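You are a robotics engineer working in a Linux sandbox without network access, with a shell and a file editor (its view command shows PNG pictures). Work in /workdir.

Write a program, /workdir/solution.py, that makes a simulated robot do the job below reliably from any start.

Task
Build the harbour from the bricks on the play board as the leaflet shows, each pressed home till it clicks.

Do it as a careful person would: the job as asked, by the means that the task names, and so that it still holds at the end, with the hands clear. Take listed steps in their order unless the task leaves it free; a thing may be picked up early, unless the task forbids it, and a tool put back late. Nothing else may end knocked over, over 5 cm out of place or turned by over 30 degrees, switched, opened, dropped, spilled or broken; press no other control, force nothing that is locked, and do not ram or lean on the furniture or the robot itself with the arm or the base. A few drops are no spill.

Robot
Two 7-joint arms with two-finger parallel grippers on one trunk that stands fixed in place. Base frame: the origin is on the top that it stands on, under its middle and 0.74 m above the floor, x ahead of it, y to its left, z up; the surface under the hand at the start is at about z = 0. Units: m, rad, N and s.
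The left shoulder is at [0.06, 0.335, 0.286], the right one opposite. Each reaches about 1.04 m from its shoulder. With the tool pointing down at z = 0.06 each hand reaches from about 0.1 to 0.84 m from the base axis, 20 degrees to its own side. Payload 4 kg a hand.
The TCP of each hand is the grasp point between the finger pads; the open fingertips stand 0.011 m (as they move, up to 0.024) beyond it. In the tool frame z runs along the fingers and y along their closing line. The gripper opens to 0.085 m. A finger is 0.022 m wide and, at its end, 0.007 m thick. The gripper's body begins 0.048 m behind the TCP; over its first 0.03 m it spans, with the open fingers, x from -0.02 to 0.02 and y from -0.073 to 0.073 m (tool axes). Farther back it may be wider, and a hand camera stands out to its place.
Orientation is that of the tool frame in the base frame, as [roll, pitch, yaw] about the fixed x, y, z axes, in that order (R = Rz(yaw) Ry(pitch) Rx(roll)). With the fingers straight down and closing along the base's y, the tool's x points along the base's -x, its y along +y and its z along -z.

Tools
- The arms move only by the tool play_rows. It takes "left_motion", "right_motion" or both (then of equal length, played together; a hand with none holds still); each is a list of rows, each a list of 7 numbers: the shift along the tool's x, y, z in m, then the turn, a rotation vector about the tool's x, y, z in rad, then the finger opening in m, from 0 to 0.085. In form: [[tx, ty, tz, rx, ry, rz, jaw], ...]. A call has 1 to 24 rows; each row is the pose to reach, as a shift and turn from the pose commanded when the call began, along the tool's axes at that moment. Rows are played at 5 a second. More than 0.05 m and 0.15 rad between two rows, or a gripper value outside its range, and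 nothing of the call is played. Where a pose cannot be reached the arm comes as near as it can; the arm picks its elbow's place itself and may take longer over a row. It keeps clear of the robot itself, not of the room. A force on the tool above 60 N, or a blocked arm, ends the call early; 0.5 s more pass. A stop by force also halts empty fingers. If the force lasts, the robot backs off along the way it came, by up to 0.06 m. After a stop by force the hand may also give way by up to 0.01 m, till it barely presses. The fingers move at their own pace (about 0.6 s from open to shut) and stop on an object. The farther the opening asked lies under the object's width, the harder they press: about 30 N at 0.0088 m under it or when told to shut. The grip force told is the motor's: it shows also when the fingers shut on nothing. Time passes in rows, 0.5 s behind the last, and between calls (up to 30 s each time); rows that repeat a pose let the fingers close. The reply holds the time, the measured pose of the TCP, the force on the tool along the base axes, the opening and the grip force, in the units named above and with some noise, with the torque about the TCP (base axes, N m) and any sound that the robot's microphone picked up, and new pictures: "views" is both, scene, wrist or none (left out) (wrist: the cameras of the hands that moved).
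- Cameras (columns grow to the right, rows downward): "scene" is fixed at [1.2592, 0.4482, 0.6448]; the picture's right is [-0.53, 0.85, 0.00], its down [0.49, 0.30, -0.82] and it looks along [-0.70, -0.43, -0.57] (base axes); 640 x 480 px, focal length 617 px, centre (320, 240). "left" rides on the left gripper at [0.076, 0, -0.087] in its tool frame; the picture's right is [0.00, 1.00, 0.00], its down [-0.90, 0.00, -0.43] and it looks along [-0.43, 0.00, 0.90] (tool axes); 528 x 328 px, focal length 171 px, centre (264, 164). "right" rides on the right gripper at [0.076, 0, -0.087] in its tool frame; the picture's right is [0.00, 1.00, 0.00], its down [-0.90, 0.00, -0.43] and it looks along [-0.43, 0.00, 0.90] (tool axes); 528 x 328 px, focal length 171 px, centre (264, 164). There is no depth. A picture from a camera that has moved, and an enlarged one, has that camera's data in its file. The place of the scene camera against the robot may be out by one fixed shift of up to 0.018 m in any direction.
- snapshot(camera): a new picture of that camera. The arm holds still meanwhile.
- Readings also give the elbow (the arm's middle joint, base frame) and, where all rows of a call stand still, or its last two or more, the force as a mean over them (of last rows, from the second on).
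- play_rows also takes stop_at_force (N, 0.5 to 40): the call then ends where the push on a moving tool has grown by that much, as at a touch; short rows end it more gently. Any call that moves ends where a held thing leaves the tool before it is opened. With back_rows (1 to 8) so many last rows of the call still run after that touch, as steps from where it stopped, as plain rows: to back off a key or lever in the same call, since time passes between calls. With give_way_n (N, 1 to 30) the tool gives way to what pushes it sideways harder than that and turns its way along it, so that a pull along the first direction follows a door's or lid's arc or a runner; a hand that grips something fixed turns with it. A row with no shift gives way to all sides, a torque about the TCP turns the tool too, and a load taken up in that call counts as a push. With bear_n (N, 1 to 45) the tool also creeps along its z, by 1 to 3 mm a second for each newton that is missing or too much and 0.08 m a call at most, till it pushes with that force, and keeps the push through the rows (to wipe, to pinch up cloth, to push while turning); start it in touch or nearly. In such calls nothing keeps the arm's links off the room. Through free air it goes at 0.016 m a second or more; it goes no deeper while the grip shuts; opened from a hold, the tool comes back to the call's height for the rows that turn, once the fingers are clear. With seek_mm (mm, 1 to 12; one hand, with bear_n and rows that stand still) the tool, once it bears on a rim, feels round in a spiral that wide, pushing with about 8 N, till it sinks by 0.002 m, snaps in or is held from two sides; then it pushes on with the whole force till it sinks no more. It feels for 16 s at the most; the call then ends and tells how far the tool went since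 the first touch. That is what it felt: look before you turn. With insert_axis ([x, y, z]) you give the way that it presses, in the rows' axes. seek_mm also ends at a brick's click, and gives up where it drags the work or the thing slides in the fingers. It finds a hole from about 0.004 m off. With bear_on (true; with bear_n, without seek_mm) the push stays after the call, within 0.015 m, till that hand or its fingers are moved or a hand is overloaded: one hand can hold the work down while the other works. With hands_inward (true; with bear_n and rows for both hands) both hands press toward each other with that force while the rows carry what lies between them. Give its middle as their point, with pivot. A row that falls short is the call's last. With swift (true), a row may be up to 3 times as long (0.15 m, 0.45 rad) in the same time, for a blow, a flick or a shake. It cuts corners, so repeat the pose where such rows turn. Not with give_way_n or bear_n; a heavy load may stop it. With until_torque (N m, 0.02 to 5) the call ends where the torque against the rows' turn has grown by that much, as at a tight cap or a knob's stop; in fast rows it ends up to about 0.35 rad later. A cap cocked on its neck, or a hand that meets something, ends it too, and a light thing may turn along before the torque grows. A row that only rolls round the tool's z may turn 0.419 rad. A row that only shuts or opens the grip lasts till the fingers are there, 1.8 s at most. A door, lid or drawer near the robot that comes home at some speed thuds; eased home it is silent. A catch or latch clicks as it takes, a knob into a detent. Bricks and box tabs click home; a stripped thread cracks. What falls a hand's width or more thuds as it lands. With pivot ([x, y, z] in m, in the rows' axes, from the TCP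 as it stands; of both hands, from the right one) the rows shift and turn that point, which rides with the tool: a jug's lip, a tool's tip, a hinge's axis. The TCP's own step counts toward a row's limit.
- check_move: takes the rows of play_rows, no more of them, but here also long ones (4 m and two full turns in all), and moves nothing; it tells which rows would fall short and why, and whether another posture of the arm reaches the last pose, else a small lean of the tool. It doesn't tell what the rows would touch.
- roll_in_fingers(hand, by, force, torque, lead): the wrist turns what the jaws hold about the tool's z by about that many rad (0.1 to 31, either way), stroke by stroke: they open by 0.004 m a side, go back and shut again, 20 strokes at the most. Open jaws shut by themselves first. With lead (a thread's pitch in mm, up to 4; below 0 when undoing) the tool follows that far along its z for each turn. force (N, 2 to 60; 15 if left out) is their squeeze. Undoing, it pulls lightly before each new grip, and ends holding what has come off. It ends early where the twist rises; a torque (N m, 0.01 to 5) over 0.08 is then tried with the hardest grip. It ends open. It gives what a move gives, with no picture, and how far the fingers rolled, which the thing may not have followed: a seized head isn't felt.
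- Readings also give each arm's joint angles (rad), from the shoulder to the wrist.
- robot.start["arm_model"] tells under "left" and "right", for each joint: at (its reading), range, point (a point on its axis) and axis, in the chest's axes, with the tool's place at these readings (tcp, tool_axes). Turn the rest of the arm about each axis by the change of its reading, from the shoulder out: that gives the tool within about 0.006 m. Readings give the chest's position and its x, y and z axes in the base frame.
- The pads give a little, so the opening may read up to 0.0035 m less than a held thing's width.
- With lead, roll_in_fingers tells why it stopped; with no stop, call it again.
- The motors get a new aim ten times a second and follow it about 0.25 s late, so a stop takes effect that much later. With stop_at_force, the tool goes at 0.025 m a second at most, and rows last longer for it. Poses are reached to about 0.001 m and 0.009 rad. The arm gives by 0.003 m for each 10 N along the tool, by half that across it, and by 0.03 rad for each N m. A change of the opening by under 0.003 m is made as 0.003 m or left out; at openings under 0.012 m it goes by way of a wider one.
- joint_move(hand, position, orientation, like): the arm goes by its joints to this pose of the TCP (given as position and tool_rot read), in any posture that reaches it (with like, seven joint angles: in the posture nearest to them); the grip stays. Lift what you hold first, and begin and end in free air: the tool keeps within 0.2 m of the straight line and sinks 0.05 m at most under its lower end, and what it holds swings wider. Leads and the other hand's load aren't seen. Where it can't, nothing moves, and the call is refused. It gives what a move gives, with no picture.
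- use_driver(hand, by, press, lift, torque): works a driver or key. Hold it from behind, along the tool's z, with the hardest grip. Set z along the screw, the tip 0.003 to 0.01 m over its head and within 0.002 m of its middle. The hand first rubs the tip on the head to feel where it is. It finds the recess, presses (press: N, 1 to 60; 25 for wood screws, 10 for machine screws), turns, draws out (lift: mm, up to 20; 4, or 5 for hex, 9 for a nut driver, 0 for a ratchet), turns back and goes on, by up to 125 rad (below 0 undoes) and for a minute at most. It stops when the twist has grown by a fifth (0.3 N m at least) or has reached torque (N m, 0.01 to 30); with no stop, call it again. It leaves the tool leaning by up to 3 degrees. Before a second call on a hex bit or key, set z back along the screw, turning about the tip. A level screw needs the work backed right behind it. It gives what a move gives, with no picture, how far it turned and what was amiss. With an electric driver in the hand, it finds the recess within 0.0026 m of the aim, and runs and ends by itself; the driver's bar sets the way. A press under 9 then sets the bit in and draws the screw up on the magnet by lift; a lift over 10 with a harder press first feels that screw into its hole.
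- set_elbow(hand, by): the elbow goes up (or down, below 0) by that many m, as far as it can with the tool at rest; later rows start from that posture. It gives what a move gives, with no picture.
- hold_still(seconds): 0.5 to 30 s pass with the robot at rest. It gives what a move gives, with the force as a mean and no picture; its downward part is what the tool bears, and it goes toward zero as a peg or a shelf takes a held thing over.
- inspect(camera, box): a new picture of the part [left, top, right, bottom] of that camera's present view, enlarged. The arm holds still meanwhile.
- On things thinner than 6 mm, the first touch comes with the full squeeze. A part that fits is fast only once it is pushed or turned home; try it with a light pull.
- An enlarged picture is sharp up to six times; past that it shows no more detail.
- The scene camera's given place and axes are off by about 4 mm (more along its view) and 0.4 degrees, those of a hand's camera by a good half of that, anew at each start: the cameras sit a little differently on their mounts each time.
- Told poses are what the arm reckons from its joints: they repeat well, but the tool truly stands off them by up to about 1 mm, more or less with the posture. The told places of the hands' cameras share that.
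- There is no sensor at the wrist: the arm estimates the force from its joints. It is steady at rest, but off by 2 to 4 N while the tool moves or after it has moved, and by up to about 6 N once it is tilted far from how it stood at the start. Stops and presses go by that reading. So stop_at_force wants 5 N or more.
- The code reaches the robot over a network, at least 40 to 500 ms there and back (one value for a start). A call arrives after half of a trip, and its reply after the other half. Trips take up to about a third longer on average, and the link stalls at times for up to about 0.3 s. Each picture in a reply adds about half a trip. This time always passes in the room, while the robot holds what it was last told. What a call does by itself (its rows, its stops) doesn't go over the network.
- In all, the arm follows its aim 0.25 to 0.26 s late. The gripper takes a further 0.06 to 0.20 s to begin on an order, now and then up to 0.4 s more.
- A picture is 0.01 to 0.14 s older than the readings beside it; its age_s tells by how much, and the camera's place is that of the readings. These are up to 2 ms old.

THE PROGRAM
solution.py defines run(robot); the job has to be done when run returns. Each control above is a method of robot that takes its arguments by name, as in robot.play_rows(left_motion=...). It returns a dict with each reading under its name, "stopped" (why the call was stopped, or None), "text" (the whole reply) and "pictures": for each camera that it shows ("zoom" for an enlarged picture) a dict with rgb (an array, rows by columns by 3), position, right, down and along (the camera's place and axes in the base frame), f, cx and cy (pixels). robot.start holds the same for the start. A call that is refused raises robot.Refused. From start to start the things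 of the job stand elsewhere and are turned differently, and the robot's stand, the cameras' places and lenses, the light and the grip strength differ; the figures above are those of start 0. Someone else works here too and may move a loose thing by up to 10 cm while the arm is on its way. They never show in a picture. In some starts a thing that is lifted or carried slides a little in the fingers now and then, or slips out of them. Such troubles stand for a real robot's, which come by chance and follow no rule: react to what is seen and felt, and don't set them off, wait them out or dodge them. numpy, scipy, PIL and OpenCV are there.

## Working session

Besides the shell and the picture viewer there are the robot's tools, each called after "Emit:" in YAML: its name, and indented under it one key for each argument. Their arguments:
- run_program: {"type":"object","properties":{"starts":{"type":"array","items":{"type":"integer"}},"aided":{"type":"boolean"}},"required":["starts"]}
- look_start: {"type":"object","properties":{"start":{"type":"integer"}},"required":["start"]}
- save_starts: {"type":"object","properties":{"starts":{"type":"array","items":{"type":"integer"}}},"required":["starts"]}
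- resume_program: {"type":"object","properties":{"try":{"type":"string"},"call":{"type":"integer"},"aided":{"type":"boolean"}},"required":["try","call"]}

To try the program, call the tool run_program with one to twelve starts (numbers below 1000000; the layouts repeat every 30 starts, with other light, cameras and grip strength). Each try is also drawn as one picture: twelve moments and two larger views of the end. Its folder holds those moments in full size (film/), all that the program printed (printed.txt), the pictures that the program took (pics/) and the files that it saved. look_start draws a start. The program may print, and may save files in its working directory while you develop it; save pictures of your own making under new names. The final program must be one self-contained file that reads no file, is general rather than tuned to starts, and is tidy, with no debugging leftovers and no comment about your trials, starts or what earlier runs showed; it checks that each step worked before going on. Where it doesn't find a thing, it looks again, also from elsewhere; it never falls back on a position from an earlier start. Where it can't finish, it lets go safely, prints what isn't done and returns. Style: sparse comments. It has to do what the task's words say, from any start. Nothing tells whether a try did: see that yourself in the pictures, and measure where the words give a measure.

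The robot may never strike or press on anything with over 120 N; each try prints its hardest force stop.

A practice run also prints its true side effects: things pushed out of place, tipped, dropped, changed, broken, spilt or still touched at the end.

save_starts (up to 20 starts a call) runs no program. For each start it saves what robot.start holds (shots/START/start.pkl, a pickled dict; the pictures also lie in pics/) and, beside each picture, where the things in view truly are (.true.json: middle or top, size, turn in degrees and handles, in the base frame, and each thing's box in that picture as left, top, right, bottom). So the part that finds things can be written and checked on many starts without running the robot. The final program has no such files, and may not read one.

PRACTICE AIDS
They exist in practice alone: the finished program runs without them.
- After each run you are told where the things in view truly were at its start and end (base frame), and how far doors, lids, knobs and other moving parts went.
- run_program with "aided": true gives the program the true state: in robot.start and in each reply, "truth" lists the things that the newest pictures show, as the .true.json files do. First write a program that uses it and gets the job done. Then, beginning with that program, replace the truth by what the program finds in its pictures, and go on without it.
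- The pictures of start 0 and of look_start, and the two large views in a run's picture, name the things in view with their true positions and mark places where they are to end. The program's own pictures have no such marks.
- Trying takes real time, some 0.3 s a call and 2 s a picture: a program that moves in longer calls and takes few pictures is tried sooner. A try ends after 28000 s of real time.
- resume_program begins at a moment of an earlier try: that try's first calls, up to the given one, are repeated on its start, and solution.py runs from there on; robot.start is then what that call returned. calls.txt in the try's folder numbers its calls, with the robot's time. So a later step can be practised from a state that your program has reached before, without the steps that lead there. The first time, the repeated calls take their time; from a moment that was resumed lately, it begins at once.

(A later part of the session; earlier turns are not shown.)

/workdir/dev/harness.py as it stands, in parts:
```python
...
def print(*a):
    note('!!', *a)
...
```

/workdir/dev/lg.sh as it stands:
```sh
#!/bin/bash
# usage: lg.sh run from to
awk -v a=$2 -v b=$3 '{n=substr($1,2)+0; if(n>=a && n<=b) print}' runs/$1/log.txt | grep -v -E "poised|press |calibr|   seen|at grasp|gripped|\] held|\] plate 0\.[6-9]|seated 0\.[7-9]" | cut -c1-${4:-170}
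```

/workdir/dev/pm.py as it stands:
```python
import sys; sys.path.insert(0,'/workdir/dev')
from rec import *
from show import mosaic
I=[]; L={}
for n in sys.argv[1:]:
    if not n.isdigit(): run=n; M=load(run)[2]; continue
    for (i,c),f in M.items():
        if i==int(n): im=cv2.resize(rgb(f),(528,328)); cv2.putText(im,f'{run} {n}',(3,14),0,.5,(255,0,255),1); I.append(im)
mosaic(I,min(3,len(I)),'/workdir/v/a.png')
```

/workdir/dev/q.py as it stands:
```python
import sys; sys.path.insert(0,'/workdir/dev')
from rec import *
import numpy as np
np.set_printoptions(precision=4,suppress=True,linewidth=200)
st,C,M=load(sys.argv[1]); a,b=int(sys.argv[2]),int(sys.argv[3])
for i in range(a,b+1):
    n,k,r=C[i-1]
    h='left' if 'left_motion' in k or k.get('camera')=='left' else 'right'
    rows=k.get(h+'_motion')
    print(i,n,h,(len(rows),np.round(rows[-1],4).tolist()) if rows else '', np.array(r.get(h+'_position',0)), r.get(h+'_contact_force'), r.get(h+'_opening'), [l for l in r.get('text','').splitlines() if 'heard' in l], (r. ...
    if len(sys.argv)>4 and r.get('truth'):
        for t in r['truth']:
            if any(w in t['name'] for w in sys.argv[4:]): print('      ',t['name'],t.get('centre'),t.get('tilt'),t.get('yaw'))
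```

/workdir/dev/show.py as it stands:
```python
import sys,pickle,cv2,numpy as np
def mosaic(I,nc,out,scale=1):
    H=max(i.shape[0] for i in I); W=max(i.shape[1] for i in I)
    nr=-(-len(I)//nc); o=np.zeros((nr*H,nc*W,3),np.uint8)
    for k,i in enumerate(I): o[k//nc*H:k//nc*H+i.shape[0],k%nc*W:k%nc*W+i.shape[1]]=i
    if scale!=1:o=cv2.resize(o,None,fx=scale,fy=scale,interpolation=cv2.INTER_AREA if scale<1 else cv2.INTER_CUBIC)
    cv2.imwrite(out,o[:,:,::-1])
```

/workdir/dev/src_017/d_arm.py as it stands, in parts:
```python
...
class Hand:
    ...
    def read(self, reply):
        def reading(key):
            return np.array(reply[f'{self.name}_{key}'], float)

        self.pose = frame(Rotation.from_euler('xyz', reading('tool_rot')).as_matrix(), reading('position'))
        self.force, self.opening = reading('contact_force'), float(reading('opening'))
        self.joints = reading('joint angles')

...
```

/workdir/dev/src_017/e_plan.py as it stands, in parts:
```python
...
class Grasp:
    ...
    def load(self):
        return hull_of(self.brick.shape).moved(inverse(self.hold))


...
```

```bash
cd /workdir; python3 dev/q.py 017_start55 414 436 "building plate" | cut -c1-220; awk '{n=substr($1,2)+0; if(n>=470 && n<=570) print}' runs/017_start55/log.txt | grep -v "poised\|press " | cut -c1-200;  python3 dev/q.py 017_start49 343 350 "yellow two-by-two" | cut -c1-220
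```

```text
414 inspect left  0 None None [] 
       red two-by-two building plate [0.511, -0.172, 0.014] 0 -46.0
415 play_rows left (9, [0.0003, 0.0, 0.0398, 0.0036, 0.0, -0.0058, 0.0455]) [ 0.5128 -0.1712  0.0346] [-0.7, 0.5, 0.3] 0.0453 [] 
       red two-by-two building plate [0.511, -0.172, 0.014] 0 -46.0
416 play_rows left (1, [0.0, 0.0, 0.0, 0.0, 0.0, 0.0, 0.0]) [ 0.5135 -0.1722  0.0379] [-0.8, 1.3, 4.2] 0.0251 [] 
       red two-by-two building plate [0.512, -0.172, 0.014] 0 -46.0
417 play_rows left (1, [0.0, 0.0, 0.0, 0.0, 0.0, 0.0, 0.0]) [ 0.5135 -0.1723  0.0379] [-0.7, 1.0, 3.8] 0.0251 [] 
       red two-by-two building plate [0.512, -0.172, 0.014] 0 -46.0
418 play_rows left (1, [0.0, 0.0, 0.0, 0.0, 0.0, 0.0, 0.0371]) [ 0.5126 -0.1714  0.0347] [-0.2, 0.6, 0.5] 0.0375 [] 
       red two-by-two building plate [0.51, -0.174, 0.014] 0 -46.0
419 play_rows left (5, [0.0003, -0.0002, -0.05, 0.0, 0.0, 0.0, 0.0371]) [ 0.5129 -0.1718  0.0859] [-0.5, 1.2, -1.7] 0.0375 [] 
       red two-by-two building plate [0.51, -0.174, 0.014] 0 -46.0
420 play_rows left (17, [-0.5117, -0.1954, -0.2766, -0.0025, -0.0088, -0.792, 0.0371]) [0.2915 0.3306 0.3595] [0.0, 0.7, -0.6] 0.0375 [] 
       red two-by-two building plate [0.51, -0.174, 0.014] 0 -46.0
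421 play_rows right (9, [0.2229, -0.1573, 0.1228, 0.0064, -0.004, -0.3347, 0.085]) [ 0.5134 -0.1712  0.2385] [-3.0, -2.9, -0.8] 0.0849 [] 
       red two-by-two building plate [0.51, -0.174, 0.014] 0 -46.0
422 inspect right  0 None None [] 
       red two-by-two building plate [0.51, -0.174, 0.014] 0 -46.0
423 inspect right  0 None None [] 
       red two-by-two building plate [0.51, -0.174, 0.014] 0 -46.0
424 play_rows right (9, [-0.2639, 0.0772, -0.1193, -0.0001, 0.0092, 0.332, 0.085]) [ 0.2901 -0.3319  0.359 ] [-1.2, -1.1, -0.2] 0.0849 [] 
       red two-by-two building plate [0.51, -0.174, 0.014] 0 -46.0
425 play_rows left (18, [0.2205, 0.5037, 0.2416, -0.0016, -0.0029, 2.3676, 0.0455]) [ 0.5103 -0.1734  0.1171] [-1.3, 0.6, -0.3] 0.0456 [] 
       red two-by-two building plate [0.51, -0.174, 0.014] 0 -46.0
426 inspect left  0 None None [] 
       red two-by-two building plate [0.51, -0.174, 0.014] 0 -46.0
427 play_rows left (2, [-0.0006, -0.0003, 0.0429, 0.0066, -0.004, 0.0005, 0.0455]) [ 0.5109 -0.1727  0.0741] [-1.7, 0.4, 0.0] 0.0456 [] 
       red two-by-two building plate [0.51, -0.174, 0.014] 0 -46.0
428 inspect left  0 None None [] 
       red two-by-two building plate [0.51, -0.174, 0.014] 0 -46.0
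429 play_rows left (9, [0.0011, 0.0006, 0.0399, -0.0016, 0.002, -0.0045, 0.0455]) [ 0.5097 -0.1736  0.0347] [-0.7, 1.4, 1.7] 0.0456 [] 
       red two-by-two building plate [0.51, -0.174, 0.014] 0 -46.0
430 play_rows left (1, [0.0, 0.0, 0.0, 0.0, 0.0, 0.0, 0.0]) [ 0.5107 -0.1744  0.0376] [-0.3, 1.0, 3.1] 0.0251 [] stopped in row 1 (left hand): the force on the tool passed i
       red two-by-two building plate [0.511, -0.175, 0.015] 1 -45.0
431 play_rows left (1, [0.0, 0.0, 0.0, 0.0, 0.0, 0.0, 0.0]) [ 0.5107 -0.1744  0.0376] [0.1, 0.8, 3.5] 0.0251 [] 
       red two-by-two building plate [0.511, -0.175, 0.014] 1 -45.0
432 play_rows left (1, [0.0, 0.0, 0.0, 0.0, 0.0, 0.0, 0.0371]) [ 0.5106 -0.1746  0.0363] [-0.9, 0.7, 1.0] 0.0375 [] 
       red two-by-two building plate [0.51, -0.174, 0.014] 0 -46.0
433 play_rows left (5, [-0.0001, -0.0004, -0.05, 0.0, 0.0, 0.0, 0.0371]) [ 0.5102 -0.1746  0.0861] [-0.5, 0.3, -1.5] 0.0375 [] 
       red two-by-two building plate [0.51, -0.174, 0.014] 0 -46.0
434 play_rows left (18, [-0.1982, 0.5114, -0.2779, -0.0065, -0.0092, -2.363, 0.0371]) [0.2908 0.3312 0.3597] [-0.1, -1.4, 0.4] 0.0375 [] 
       red two-by-two building plate [0.51, -0.174, 0.014] 0 -46.0
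435 play_rows right (9, [0.2206, -0.1565, 0.1202, 0.0002, -0.0051, -0.3285, 0.085]) [ 0.5099 -0.1739  0.2391] [-2.2, -2.2, 0.9] 0.0849 [] 
       red two-by-two building plate [0.51, -0.174, 0.014] 0 -46.0
436 inspect right  0 None None [] 
       red two-by-two building plate [0.51, -0.174, 0.014] 0 -46.0
[487 726]    seen 3 0.011 red plate t35 s0.52 h0.00 f0.80 p0.10 [0.283 0.003 0.012]
[488 726]    seen 3 0.011 red plate t36 s0.57 h0.00 f0.52 p0.08 [0.289 0.005 0.009]
[501 748] review 0.76 [ 0.275 -0.049  0.322] [-0.275  0.05  -0.202]
[501 748] covered 0
[506 757]    seen 3 0.011 red plate t43 s0.47 h0.00 f0.65 p0.12 [0.288 0.016 0.014]
[507 757]    seen 3 0.011 red plate t43 s0.47 h0.00 f0.65 p0.12 [0.288 0.016 0.014]
[508 757]    seen 3 0.011 red plate t43 s0.48 h0.00 f0.65 p0.12 [0.288 0.016 0.014]
[509 757]    seen 3 0.011 red round t93 s0.59 h0.00 f0.92 p0.00 [ 0.208 -0.131  0.014]
[514 804]    seen 3 0.011 red plate t33 s0.54 h0.00 f0.73 p0.11 [0.284 0.005 0.011]
[515 804]    seen 3 0.011 red 2x4 t92 s0.55 h0.00 f0.92 p0.00 [ 0.196 -0.133  0.013]
[521 834]    seen 3 0.011 red plate t35 s0.49 h0.00 f0.93 p0.32 [ 0.196 -0.196  0.005]
[522 834]    seen 3 0.011 red plate t39 s0.52 h0.00 f0.81 p0.00 [0.29  0.016 0.013]
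[529 864]    seen 3 0.011 red 2x4 t36 s0.46 h0.00 f0.98 p0.24 [ 0.209 -0.263  0.025]
[530 864]    seen 3 0.011 red round t86 s0.63 h0.00 f0.95 p0.00 [ 0.199 -0.157  0.012]
[532 864]    seen 3 0.011 red 2x4 t37 s0.47 h0.00 f0.97 p0.26 [ 0.208 -0.264  0.025]
[532 864]    seen 3 0.011 red round t86 s0.64 h0.00 f0.90 p0.00 [ 0.199 -0.157  0.012]
[536 901]    seen 3 0.011 red 2x4 t87 s0.47 h0.00 f0.54 p0.00 [0.243 0.147 0.028]
[547 940] review 0.76 [-0.326  0.438 -0.622] [ 0.326 -0.436  0.422]
[547 940] covered 0
[548 940] plan left red plate [ 0.512 -0.174  0.012] cost 1.3 lean 0 hold 0 [ 0.   0.  25.2]
[552 947] close red plate 0.9 1.0 [0.067 0.224 0.   ] t0
[553 950] at grasp [-0.628  0.459 -0.036] [-0.9  0.8  0.1]
[554 951] gripped 28.8 31.5 [-0.7  0.6  2.8]
[556 953] held 0.8 [-0.7 -1.1 -3.3] [ 1.8 -0.2  0.7]
[557 956] stopped left stopped in row 8 (left hand): the held thing left the tool; the commanded pose is now the measured one [-1.4  0.2  0.1]
[557 956] !! the left hand was stopped on its way; trying again
[563 962] review 0.75 [14.2  6.9  0.5] [ 0.601 -0.689 -0.095]
[563 962] covered 0
[565 962] found ['red plate [ 0.465 -0.066  0.015] t180 s0.88']
[565 962] site [0. 0. 0.] 13.2
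[565 962] plan right red plate [ 0.465 -0.066  0.015] cost 40.0 lean 0 hold 180 [ -0.1   0.  -18.8]
[570 978] close red plate 0.94 1.0 [0.123 0.496 0.741] t179
343 inspect left  0 None None [] 
       yellow two-by-two brick [0.616, 0.343, 0.051] 18 24.0
344 play_rows left (6, [0.109, 0.1211, -0.0448, -0.1365, -0.0852, -0.6222, 0.0]) [0.5603 0.1803 0.0911] [-2.3, -0.2, -0.5] 0.0317 [] 
       yellow two-by-two brick [0.552, 0.186, 0.073] 9 59.0
345 inspect left  0 None None [] 
       yellow two-by-two brick [0.551, 0.185, 0.073] 9 59.0
346 play_rows left (5, [0.0198, 0.0006, 0.0381, -0.0055, 0.0058, -0.0039, 0.0]) [0.564  0.178  0.0578] [-0.7, -2.4, 16.2] 0.0 [] 
       yellow two-by-two brick [0.566, 0.189, 0.021] 0 82.0
347 play_rows left (10, [0.0042, 0.0002, 0.0182, 0.0042, -0.0142, -0.003, 0.0]) [0.5632 0.1785 0.0579] [-1.1, -1.1, 1.5] 0.0 [] stopped in row 1 (left hand): the force on the tool changed 
       yellow two-by-two brick [0.565, 0.189, 0.021] 0 81.0
348 play_rows left (1, [0.0, 0.0, 0.0, 0.0, 0.0, 0.0, 0.0]) [0.5624 0.1792 0.0581] [-1.7, -1.6, 1.1] 0.0 [] stopped in row 1 (left hand): the held thing left the tool; 
       yellow two-by-two brick [0.565, 0.19, 0.021] 0 81.0
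349 play_rows left (1, [0.0, 0.0, 0.0, 0.0, 0.0, 0.0, 0.045]) [0.5624 0.1792 0.058 ] [-1.7, -1.6, 0.6] 0.0448 [] 
       yellow two-by-two brick [0.571, 0.197, 0.021] 0 81.0
350 play_rows left (5, [-0.0226, 0.0, -0.0446, 0.0, 0.0, 0.0, 0.045]) [0.5623 0.1793 0.1089] [-0.1, 0.5, -0.1] 0.0448 [] 
       yellow two-by-two brick [0.571, 0.197, 0.021] 0 81.0
```

```bash
cd /workdir; cat > dev/plates.py <<'E'
import sys,glob,re,pickle,numpy as np
for run in sorted(glob.glob(sys.argv[1])):
    try: log=open(run+'/log.txt').read().splitlines()
    except OSError: continue
    st,C=pickle.load(open(run+'/calls.pkl','rb'))
    for i,l in enumerate(log):
        if 'close red plate' in l and i+2<len(log):
            g=next((m for m in log[i+1:i+5] if 'gripped' in m),None)
            if not g: continue
            n=int(g[1:].split()[0]); k,r=C[n-1][1:]; h='left' if 'left_motion' in k else 'right'; b=C[n-2][2]
            held=next((m for m in log[i+1:i+8] if '] held' in m),'')
            t=[t for t in b.get('truth') or [] if 'building plate' in t['name']]
            print(run[5:],h[0],np.round(b[h+'_position'],4),f"rise {1000*(r[h+'_position'][2]-b[h+'_position'][2]):.1f} open {1000*r[h+'_opening']:.1f} F {b[h+'_contact_force'][2]} {r[h+'_contact_force'][2]} grip {r[h+'_finger_force']}",t and (t[0]['centre'][2],t[0]['tilt']),' '.join(held.split()[3:8])[:32])
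E
python3 dev/plates.py 'runs/01[2357]_*'
```

```text
012_start1 r [ 0.6341 -0.2607  0.0351] rise 0.1 open 31.4 F 0.5 2.4 grip 38.8 (0.014, 0) 0.86 [-0.2 0.2 -1.6] [-0.02
012_start11 r [ 0.4218 -0.3769  0.0342] rise 0.2 open 31.7 F 1.0 1.2 grip 29.9 (0.014, 0) 0.86 [-0.595 0.062 -0.758] [-0.0
012_start12 r [ 0.5626 -0.281   0.0347] rise 0.0 open 31.6 F 0.9 0.9 grip 44.4 (0.014, 0) 0.82 [-1.3 0.1 -2.1] [
012_start2 r [ 0.5288 -0.2063  0.0342] rise 0.1 open 31.4 F -1.3 -1.9 grip 27.4 (0.014, 0) 0.84 [-0.23 -0.008 -0.576] [-0.0
012_start20 l [0.6924 0.2799 0.0345] rise 0.4 open 31.6 F 0.5 -0.1 grip 43.3 (0.014, 0) 0.86 [-0.261 -0.275 -0.949] [
012_start24 r [ 0.5989 -0.2715  0.0352] rise 1.4 open 31.5 F 1.3 3.6 grip 44.1 (0.014, 0) 0.9 [-0.1 -0. -2.2] [-0.118
012_start27 r [ 0.6131 -0.2823  0.0344] rise 0.5 open 31.5 F 0.0 2.4 grip 25.7 (0.014, 0) 0.84 [-1.2 0.1 -2.1] [-0.012
012_start4 r [ 0.6833 -0.2883  0.0297] rise 0.0 open 31.6 F 1.1 1.0 grip 38.4 (0.012, 25) 0.87 [-0.732 0.024 -0.354] [
012_start5 l [0.7162 0.1458 0.0342] rise 0.2 open 31.7 F 0.3 1.7 grip 39.5 (0.014, 0) 0.85 [ 0.1 1.2 -2.2]
012_start8 r [ 0.5694 -0.4544  0.029 ] rise 0.2 open 31.7 F 1.3 1.5 grip 41.5 (0.01, 18) 0.81 [0.064 0.264 0.436] [
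013_start0 r [ 0.7215 -0.396   0.0294] rise 0.4 open 31.6 F 0.4 0.4 grip 29.4 (0.01, 19) 0.89 [-0.02 0.344 -0.455] [
013_start10 r [ 0.7315 -0.1488  0.0358] rise 0.0 open 31.6 F -0.4 -0.3 grip 22.5 (0.012, 22) 0.82 [ 0.089 -0.865 -0.524]
013_start10 r [ 0.6326 -0.1463  0.0365] rise 3.5 open 25.2 F 1.5 3.8 grip 23.1 (0.014, 0) 
013_start10 r [ 0.6346 -0.1471  0.0375] rise 2.4 open 25.2 F 1.3 4.9 grip 22.3 (0.014, 0) 
013_start10 r [ 0.639  -0.149   0.0378] rise 2.1 open 25.2 F 0.9 2.6 grip 23.3 (0.014, 0) 
013_start10 r [ 0.6371 -0.1481  0.0381] rise 2.1 open 25.2 F 2.1 3.7 grip 23.3 (0.014, 0) 
013_start10 r [ 0.6387 -0.1482  0.038 ] rise 2.1 open 25.2 F 1.2 4.4 grip 22.8 (0.014, 0) 
013_start10 r [ 0.6406 -0.1492  0.0378] rise 1.8 open 25.6 F 0.9 3.7 grip 23.5 (0.014, 0) 0.82 [-1.3 -0.9 -2.9] [0.432
013_start13 r [ 0.5191 -0.2535  0.0342] rise 0.4 open 31.6 F 1.1 1.2 grip 43.2 (0.014, 0) 0.83 [-0.807 0.02 -0.967] [-0.15
013_start14 r [ 0.4998 -0.3705  0.0343] rise 0.5 open 31.7 F 1.0 0.8 grip 24.5 (0.014, 0) 0.81 [-0.7 -0.1 -1.6] [
013_start15 r [ 0.4275 -0.3976  0.0323] rise 0.0 open 31.5 F 2.0 2.0 grip 29.6 (0.013, 21) 0.87 [-0.127 -0.165 -0.695] [0.0
013_start16 l [0.6587 0.1895 0.0333] rise 1.5 open 31.7 F 0.9 2.8 grip 31.6 (0.014, 0) 0.86 [ 0.2 1.2 -0.9]
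013_start17 r [ 0.7293 -0.2044  0.0346] rise 0.3 open 31.6 F 0.4 0.4 grip 44.0 (0.013, 22) 0.84 [ 0.1 0.6 -1.3]
013_start17 r [ 0.6321 -0.1661  0.0348] rise 0.4 open 31.6 F -0.7 -0.6 grip 44.0 (0.014, 0) 0.85 [ 0. 0.6 -1.7]
013_start26 r [ 0.729  -0.3311  0.0339] rise -0.2 open 31.7 F -1.0 -0.8 grip 26.2 (0.013, 21) 0.86 [-0.2 0. -1. ]
013_start26 r [ 0.6092 -0.2261  0.0346] rise -0.1 open 31.7 F -2.1 -2.0 grip 25.5 (0.014, 0) 0.88 [ 0.008 0.691 -0.858]
013_start3 r [ 0.5302 -0.2312  0.0339] rise 0.2 open 31.7 F -0.2 -0.2 grip 27.8 (0.014, 0) 0.86 [-0.053 0.525 -0.229] [-0.4
013_start6 l [0.7695 0.1994 0.0325] rise -0.4 open 31.5 F -1.3 -1.3 grip 44.8 (0.011, 16) 0.87 [-0. 0.9 -1.2] [2.4
013_start6 l [0.5896 0.2683 0.034 ] rise -0.1 open 31.5 F 0.1 -1.0 grip 44.7 (0.014, 0) 0.86 [-0.054 -0.075 -0.681] [-0.
013_start7 r [ 0.5598 -0.2678  0.0348] rise 0.2 open 31.6 F 0.8 0.1 grip 38.2 (0.014, 0) 0.86 [ 0.338 0.002 -0.837]
013_start9 r [ 0.5934 -0.1541  0.0347] rise 0.0 open 31.6 F 1.1 1.4 grip 33.6 (0.014, 0) 0.8 [-0.8 0. -1.3] [-0.03
015_start21 r [ 0.5217 -0.3109  0.0345] rise 0.4 open 31.5 F 1.5 1.6 grip 32.1 (0.014, 0) 0.88 [-0. 1.3 -1.3] [-0.074
015_start23 r [ 0.6125 -0.283   0.0343] rise -0.1 open 31.7 F -0.2 0.0 grip 38.9 (0.014, 0) 0.88 [-0.518 0.028 -0.629] [-0.1
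017_start31 r [ 0.6344 -0.2609  0.0338] rise -0.1 open 31.6 F 2.6 2.7 grip 28.1 (0.014, 0) 0.83 [-0.033 0.053 0.833] [-0.29
017_start32 r [ 0.5294 -0.206   0.034 ] rise 0.2 open 31.6 F -1.7 -1.7 grip 29.9 (0.014, 0) 0.86 [-0.875 0.031 -0.245] [
017_start41 r [ 0.4232 -0.3773  0.0358] rise -0.1 open 31.6 F 0.0 0.1 grip 24.3 (0.014, 0) 0.86 [ 0. 0.5 -1.
017_start48 r [ 0.6124 -0.3324  0.0341] rise 0.5 open 31.7 F 2.8 2.8 grip 30.4 (0.014, 0) 0.85 [-0.587 0.018 -0.467] [-0.0
017_start49 r [ 0.4129 -0.4298  0.0343] rise 0.4 open 31.7 F -0.3 -0.4 grip 30.0 (0.014, 0) 0.83 [ 0.021 0.628 -0.348]
017_start50 l [0.6927 0.2794 0.0351] rise 0.0 open 31.7 F 0.9 0.4 grip 36.2 (0.014, 0) 0.88 [-0.3 0. -1.3] [
017_start51 r [ 0.5219 -0.3105  0.0351] rise -0.1 open 31.5 F 0.6 0.8 grip 43.7 (0.014, 0) 0.87 [ 0.011 0.077 -0.697]
017_start52 r [ 0.548  -0.1539  0.035 ] rise 0.0 open 31.6 F 0.3 0.8 grip 28.9 (0.014, 0) 0.87 [-1.1 0. -1.3] [
017_start53 r [ 0.6118 -0.2829  0.0336] rise 0.4 open 31.6 F 3.1 2.9 grip 35.7 (0.014, 0) 0.82 [-0.172 0.02 -0.232] [-0.04
017_start55 l [ 0.5128 -0.1712  0.0346] rise 3.3 open 25.1 F 0.3 4.2 grip 42.2 (0.014, 0) 
017_start55 l [ 0.5097 -0.1736  0.0347] rise 2.9 open 25.1 F 1.7 3.1 grip 41.4 (0.014, 0) 
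017_start55 l [ 0.5109 -0.173   0.0342] rise 3.1 open 28.8 F 0.1 2.8 grip 42.0 (0.014, 0) 0.8 [-0.7 -1.1 -3.3] [
017_start55 r [ 0.4667 -0.0654  0.0395] rise -0.2 open 31.6 F 1.8 1.8 grip 41.8 (0.014, 180) 0.88 [-0.539 0.023 0.32 ]
017_start55 l [0.4851 0.0413 0.0361] rise -0.1 open 31.6 F -2.2 -2.1 grip 41.1 (0.014, 180) 0.8 [-0.77 0.087 -0.285] [-0.201
017_start55 l [0.5828 0.2221 0.0423] rise 0.3 open 31.6 F 2.0 2.1 grip 41.5 (0.025, 90) 0.88 [0.116 0.035 0.555] [-0.063
017_start55 l [0.5902 0.2343 0.0338] rise 1.0 open 31.6 F 0.2 -0.1 grip 41.9 (0.014, 0) 0.89 [-0. 0.8 -1.7] [
017_start58 r [ 0.6766 -0.2152  0.034 ] rise -0.1 open 31.7 F 0.3 0.2 grip 30.1 (0.013, 25) 0.86 [ 0.028 0.244 -0.618]
017_start59 r [ 0.5682 -0.2102  0.0343] rise 0.5 open 31.6 F 0.2 0.3 grip 31.5 (0.014, 0) 0.87 [-0.015 0.614 -0.828] [-0.2
```

```bash
cd /workdir; grep -n "red plate" runs/013_start10/log.txt | cut -c1-170 | head -30; python3 dev/pm.py 017_start55 428 555 556 2>&1 | tail -1
```

```text
13:[26 27] found ['red plate [ 0.73  -0.146  0.012] t21 s0.83']
207:[309 390] doubt red plate [ 0.73  -0.146  0.01 ] 0.39 red 0.93
208:[309 390] found ['red plate [ 0.729 -0.148  0.015] t21 s0.81', 'green slope [ 0.718 -0.197  0.022] t0 s0.87']
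303:[440 549] plan right red plate [ 0.729 -0.148  0.015] cost 12.1 lean 6 hold 16 [-6.1  0.  24.3]
304:[445 557] close red plate 0.92 1.0 [-0.375 -0.199 -0.253] t22
308:[453 569] set down red plate [ 0.631 -0.148  0.012] [0.1 0.  4.6]
309:[455 571] plan right red plate [ 0.631 -0.148  0.012] cost 1.2 lean 0 hold 0 [ 0.   0.  25.2]
310:[459 573] close red plate 0.92 1.0 [ 0.236 -0.078  0.336] t0
313:[461 578] !! the fingers did not close on the red plate; trying again
314:[467 583] found ['red plate [ 0.636 -0.147  0.016] t0 s0.78']
315:[467 583] plan right red plate [ 0.636 -0.147  0.016] cost 1.1 lean 0 hold 0 [ 0.   0.  25.2]
316:[471 587] close red plate 0.92 1.0 [0.165 0.014 0.377] t0
319:[473 591] !! the fingers did not close on the red plate; trying again
320:[479 597] found ['red plate [ 0.64  -0.15   0.016] t0 s0.79']
344:[553 703]    seen red plate t88 s0.58 h0.00 f0.54 p0.07 [ 0.186 -0.157  0.014]
345:[553 703] found ['red plate [ 0.183 -0.156  0.014] t88 s0.58']
347:[554 703] !! the red plate cannot be gripped; trying again
363:[620 809]    seen red plate t106 s0.48 h0.00 f0.71 p0.00 [0.239 0.095 0.022]
364:[621 809]    seen red plate t106 s0.48 h0.00 f0.72 p0.00 [0.239 0.095 0.022]
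366:[622 809]    seen red plate t106 s0.49 h0.00 f0.72 p0.00 [0.239 0.095 0.022]
375:[642 847] plan right red plate [ 0.64  -0.15   0.016] cost 1.1 lean 0 hold 0 [ 0.   0.  25.2]
376:[647 856] close red plate 0.92 1.0 [ 0.256 -0.123  0.095] t0
379:[649 860] !! the fingers did not close on the red plate; trying again
380:[655 866] found ['red plate [ 0.638 -0.149  0.015] t0 s0.78']
381:[655 866] plan right red plate [ 0.638 -0.149  0.015] cost 1.1 lean 0 hold 0 [ 0.   0.  25.2]
382:[659 870] close red plate 0.92 1.0 [ 0.158 -0.683  0.28 ] t0
385:[661 874] !! the fingers did not close on the red plate; trying again
386:[667 880] found ['red plate [ 0.64  -0.15   0.016] t0 s0.78']
403:[722 965]    seen red plate t102 s0.58 h0.00 f0.74 p0.00 [0.23  0.094 0.023]
405:[722 965] found ['red plate [0.227 0.095 0.022] t102 s0.58', 'grey 2x4 [0.329 0.119 0.014] t172 s0.49']
```

```bash
cd /workdir; awk '{n=substr($1,2)+0; if(n>=284 && n<=312) print}' runs/017_start51/log.txt | cut -c1-170; echo; dev/lg.sh 017_start41 366 425 170; echo; dev/lg.sh 017_start48 268 300 170; echo;  dev/lg.sh 017_start32 518 545 170
```

```text
[284 464] close black slope 0.86 1.0 [0.217 0.242 0.   ] t0
[285 468] at grasp [ 0.402  0.574 -0.336] [ 0.5 -0.7  0.4]
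[286 470] gripped 31.5 31.5 [ 0.3 -0.9  0.8]
[288 471] held 0.85 [ 0.356 -0.084 -0.502] [-0.108  0.173 -0.033]
[291 475] held 0.85 [ 0.01  -0.02  -0.036] [-0.039  0.222 -0.065]
[291 475] plate 0.84 1.26 [-0.054 -0.561 -0.547]
[293 478] held 0.83 [-0.083  0.013  0.089] [ 0.026 -0.015  0.131]
[293 478] plate 0.82 1.1 [-0.199 -0.322  0.038]
[294 480] poised [0.083 0.467 0.258] [-0.402 -0.155 -0.216]
[295 482] press [0.6 0.5 1.4] [-0.1  0.2  9.8] [0.167 0.281] 0
[296 483] press [0.383 0.567 0.058] [-2.2  0.1 16.5] [0.11  0.278] 1
[297 484] SOUND heard: pop
[300 489] plate 0.82 1.25 [ 0.66   0.618 -0.158]
[300 489] seated 0.82 [0.155 0.014 0.349] [-0.038  0.026 -0.006]
[300 489] === built 11 black slope 11
[300 489] plan left black slope [0.548 0.27  0.019] cost 2.6 lean 0 hold 0 [ 0.   0.  29.1]
[305 497] close black slope 0.88 1.0 [-0.755 -0.079  0.   ] t0
[306 500] at grasp [-0.112  0.197  0.164] [-0.2  1.6  1.4]
[307 502] gripped 31.5 31.5 [-0.2  1.5  1.6]
[309 504] held 0.84 [ 0.6 -0.  -1.3] [-0.098  0.427  0.071]
[312 508] held 0.82 [-0.087  0.017  0.223] [ 0.332 -0.476  0.07 ]
[312 508] plate 0.83 2.32 [ 0.373  0.453 -0.726]

[366 501] close white round 0.86 1.0 [ 0.229 -0.303  0.   ] t0
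[371 510] stopped right stopped in row 9 (right hand): the held thing left the tool; the commanded pose is now the measured one [-1.1  0.8  1.4]
[371 510] !! the right hand was stopped on its way; trying again
[377 515] review 0.68 [0.994 0.163 0.265] [-0.994 -0.166 -0.537]
[377 515] covered 4
[379 515] found ['white round [ 0.633 -0.044  0.031] t9 s0.86']
[379 515] plan left white round [ 0.633 -0.044  0.031] cost 1.3 lean 9 hold 0 [ 0.   0.  31.3]
[384 528] close white round 0.86 1.0 [-0.3  0.5 -1.5] t9
[400 547] === built 13 white round 13
[400 547] plan left yellow 2x2 [0.56  0.391 0.015] cost 14.2 lean 24 hold 36 [  0.  -12.7  27.1]
[404 551] close yellow 2x2 0.89 1.0 [ 0.398 -0.057  0.797] t23
[413 563] stopped left stopped in row 5 (left hand): the force on the tool changed by as much as was asked; the commanded pose now lies on the row's line, as far along as
[413 563] set down yellow 2x2 [0.568 0.166 0.019] [0.4 1.1 0.9]
[415 566] plan left yellow 2x2 [0.568 0.166 0.019] cost 1.1 lean 0 hold 0 [ 0.   0.  29.1]
[419 569] close yellow 2x2 0.89 1.0 [-0.358 -0.084  0.   ] t0

[268 418] close green slope 0.87 1.0 [-0.823 -0.616  0.   ] t0
[273 426] stopped right stopped in row 5 (right hand): the held thing left the tool; the commanded pose is now the measured one [ 0.4 -0.8  0.5]
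[273 426] !! the right hand was stopped on its way; trying again
[279 432] review 0.79 [ 0.203 -0.376 -0.418] [-0.203  0.374 -0.348]
[279 432] covered 0
[281 432] found ['green slope [ 0.651 -0.217  0.018] t4 s0.79']
[281 432] plan right green slope [ 0.651 -0.217  0.018] cost 1.1 lean 4 hold 0 [ 0.   0.  29.1]
[285 439] close green slope 0.89 1.0 [-0.262  0.491  0.   ] t0

[519 914] close black round 0.86 1.0 [-0.087  0.465  0.   ] t0
[524 923] stopped right stopped in row 4 (right hand): the held thing left the tool; the commanded pose is now the measured one [ 1.3  0.8 -1.7]
[524 923] !! the right hand was stopped on its way; trying again
[531 935] review 0.6 [ 0.076 -0.448  0.036] [-0.076  0.448 -0.245]
[531 935] covered 0
[536 948] found ['black round [ 0.661 -0.299  0.019] t0 s0.82']
[538 948] plan right black round [ 0.661 -0.299  0.019] cost 1.2 lean 0 hold 0 [ 0.   0.  31.3]
[542 956] close black round 0.87 1.0 [-1.2  0.3  0. ] t0
```

```bash
cd /workdir; wc -l src/*.py; ls dev; python3 dev/q.py 017_start51 294 301
```

```text
   363 src/a_geom.py
   268 src/b_vision.py
   425 src/c_find.py
   249 src/d_arm.py
   316 src/e_plan.py
   720 src/f_job.py
  2341 total
base0.py
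base1.py
board0.py
build.py
collect.py
counter.py
counter2.py
counter3.py
crops.pkl
dims.py
dims2.py
drop.py
e1.py
e2.py
e20.py
e21.py
e22.py
e23.py
e24.py
e3.py
e4.py
ed.py
env.py
env2.py
fit1.py
grip.py
harness.py
joints.py
layouts.pkl
lg.sh
lib.py
log.sh
masks.py
mk_layouts.py
mk_odd.py
mos.py
moves.py
odd.pkl
pads.py
plates.py
pm.py
q.py
q2.py
q3.py
q4.py
reach.py
rec.py
replay.py
show.py
sounds.py
src_015
src_017
src_before_drop
stats.py
t_arm.py
t_cal.py
t_find.py
t_odd.py
t_plan.py
t_right.py
t_under.py
track.py
unused.py
x_flip.py
zres.py
294 play_rows right (1, [0.0005, -0.0002, 0.0029, -0.0011, 0.0007, -0.0042, 0.0]) [ 0.5021 -0.0396  0.1145] [0.3, -0.9, 0.5] 0.0315 [] 
295 play_rows right (6, [-0.0016, 0.0001, 0.0108, 0.0077, -0.0085, 0.0037, 0.0]) [ 0.5026 -0.0396  0.1091] [0.2, -0.7, 10.3] 0.0315 [] 
296 play_rows right (2, [-0.0011, -0.0, 0.0044, 0.0004, -0.007, 0.0, 0.0]) [ 0.5024 -0.0395  0.1078] [-1.9, -0.8, 17.0] 0.0315 ['heard: click'] 
297 play_rows right (1, [0.0008, 0.0001, -0.0044, -0.0005, 0.0071, 0.0, 0.0]) [ 0.5024 -0.0395  0.1078] [0.3, -0.6, 9.3] 0.0315 ['heard: pop'] 
298 play_rows right (1, [0.0, 0.0, 0.0, 0.0, 0.0, 0.0, 0.0385]) [ 0.5024 -0.0396  0.1078] [-0.4, -0.5, 1.9] 0.0385 ['heard: click'] 
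299 play_rows right (4, [-0.0007, 0.0001, -0.048, 0.0, 0.0, 0.0, 0.0385]) [ 0.5009 -0.0403  0.1503] [0.2, 0.2, 0.0] 0.0385 [] 
300 inspect right  0 None None [] 
301 play_rows right (12, [-0.3473, 0.1042, -0.2022, 0.0065, 0.0214, 0.646, 0.0385]) [ 0.2889 -0.3307  0.3607] [0.5, 0.4, -0.2] 0.0385 [] 
```

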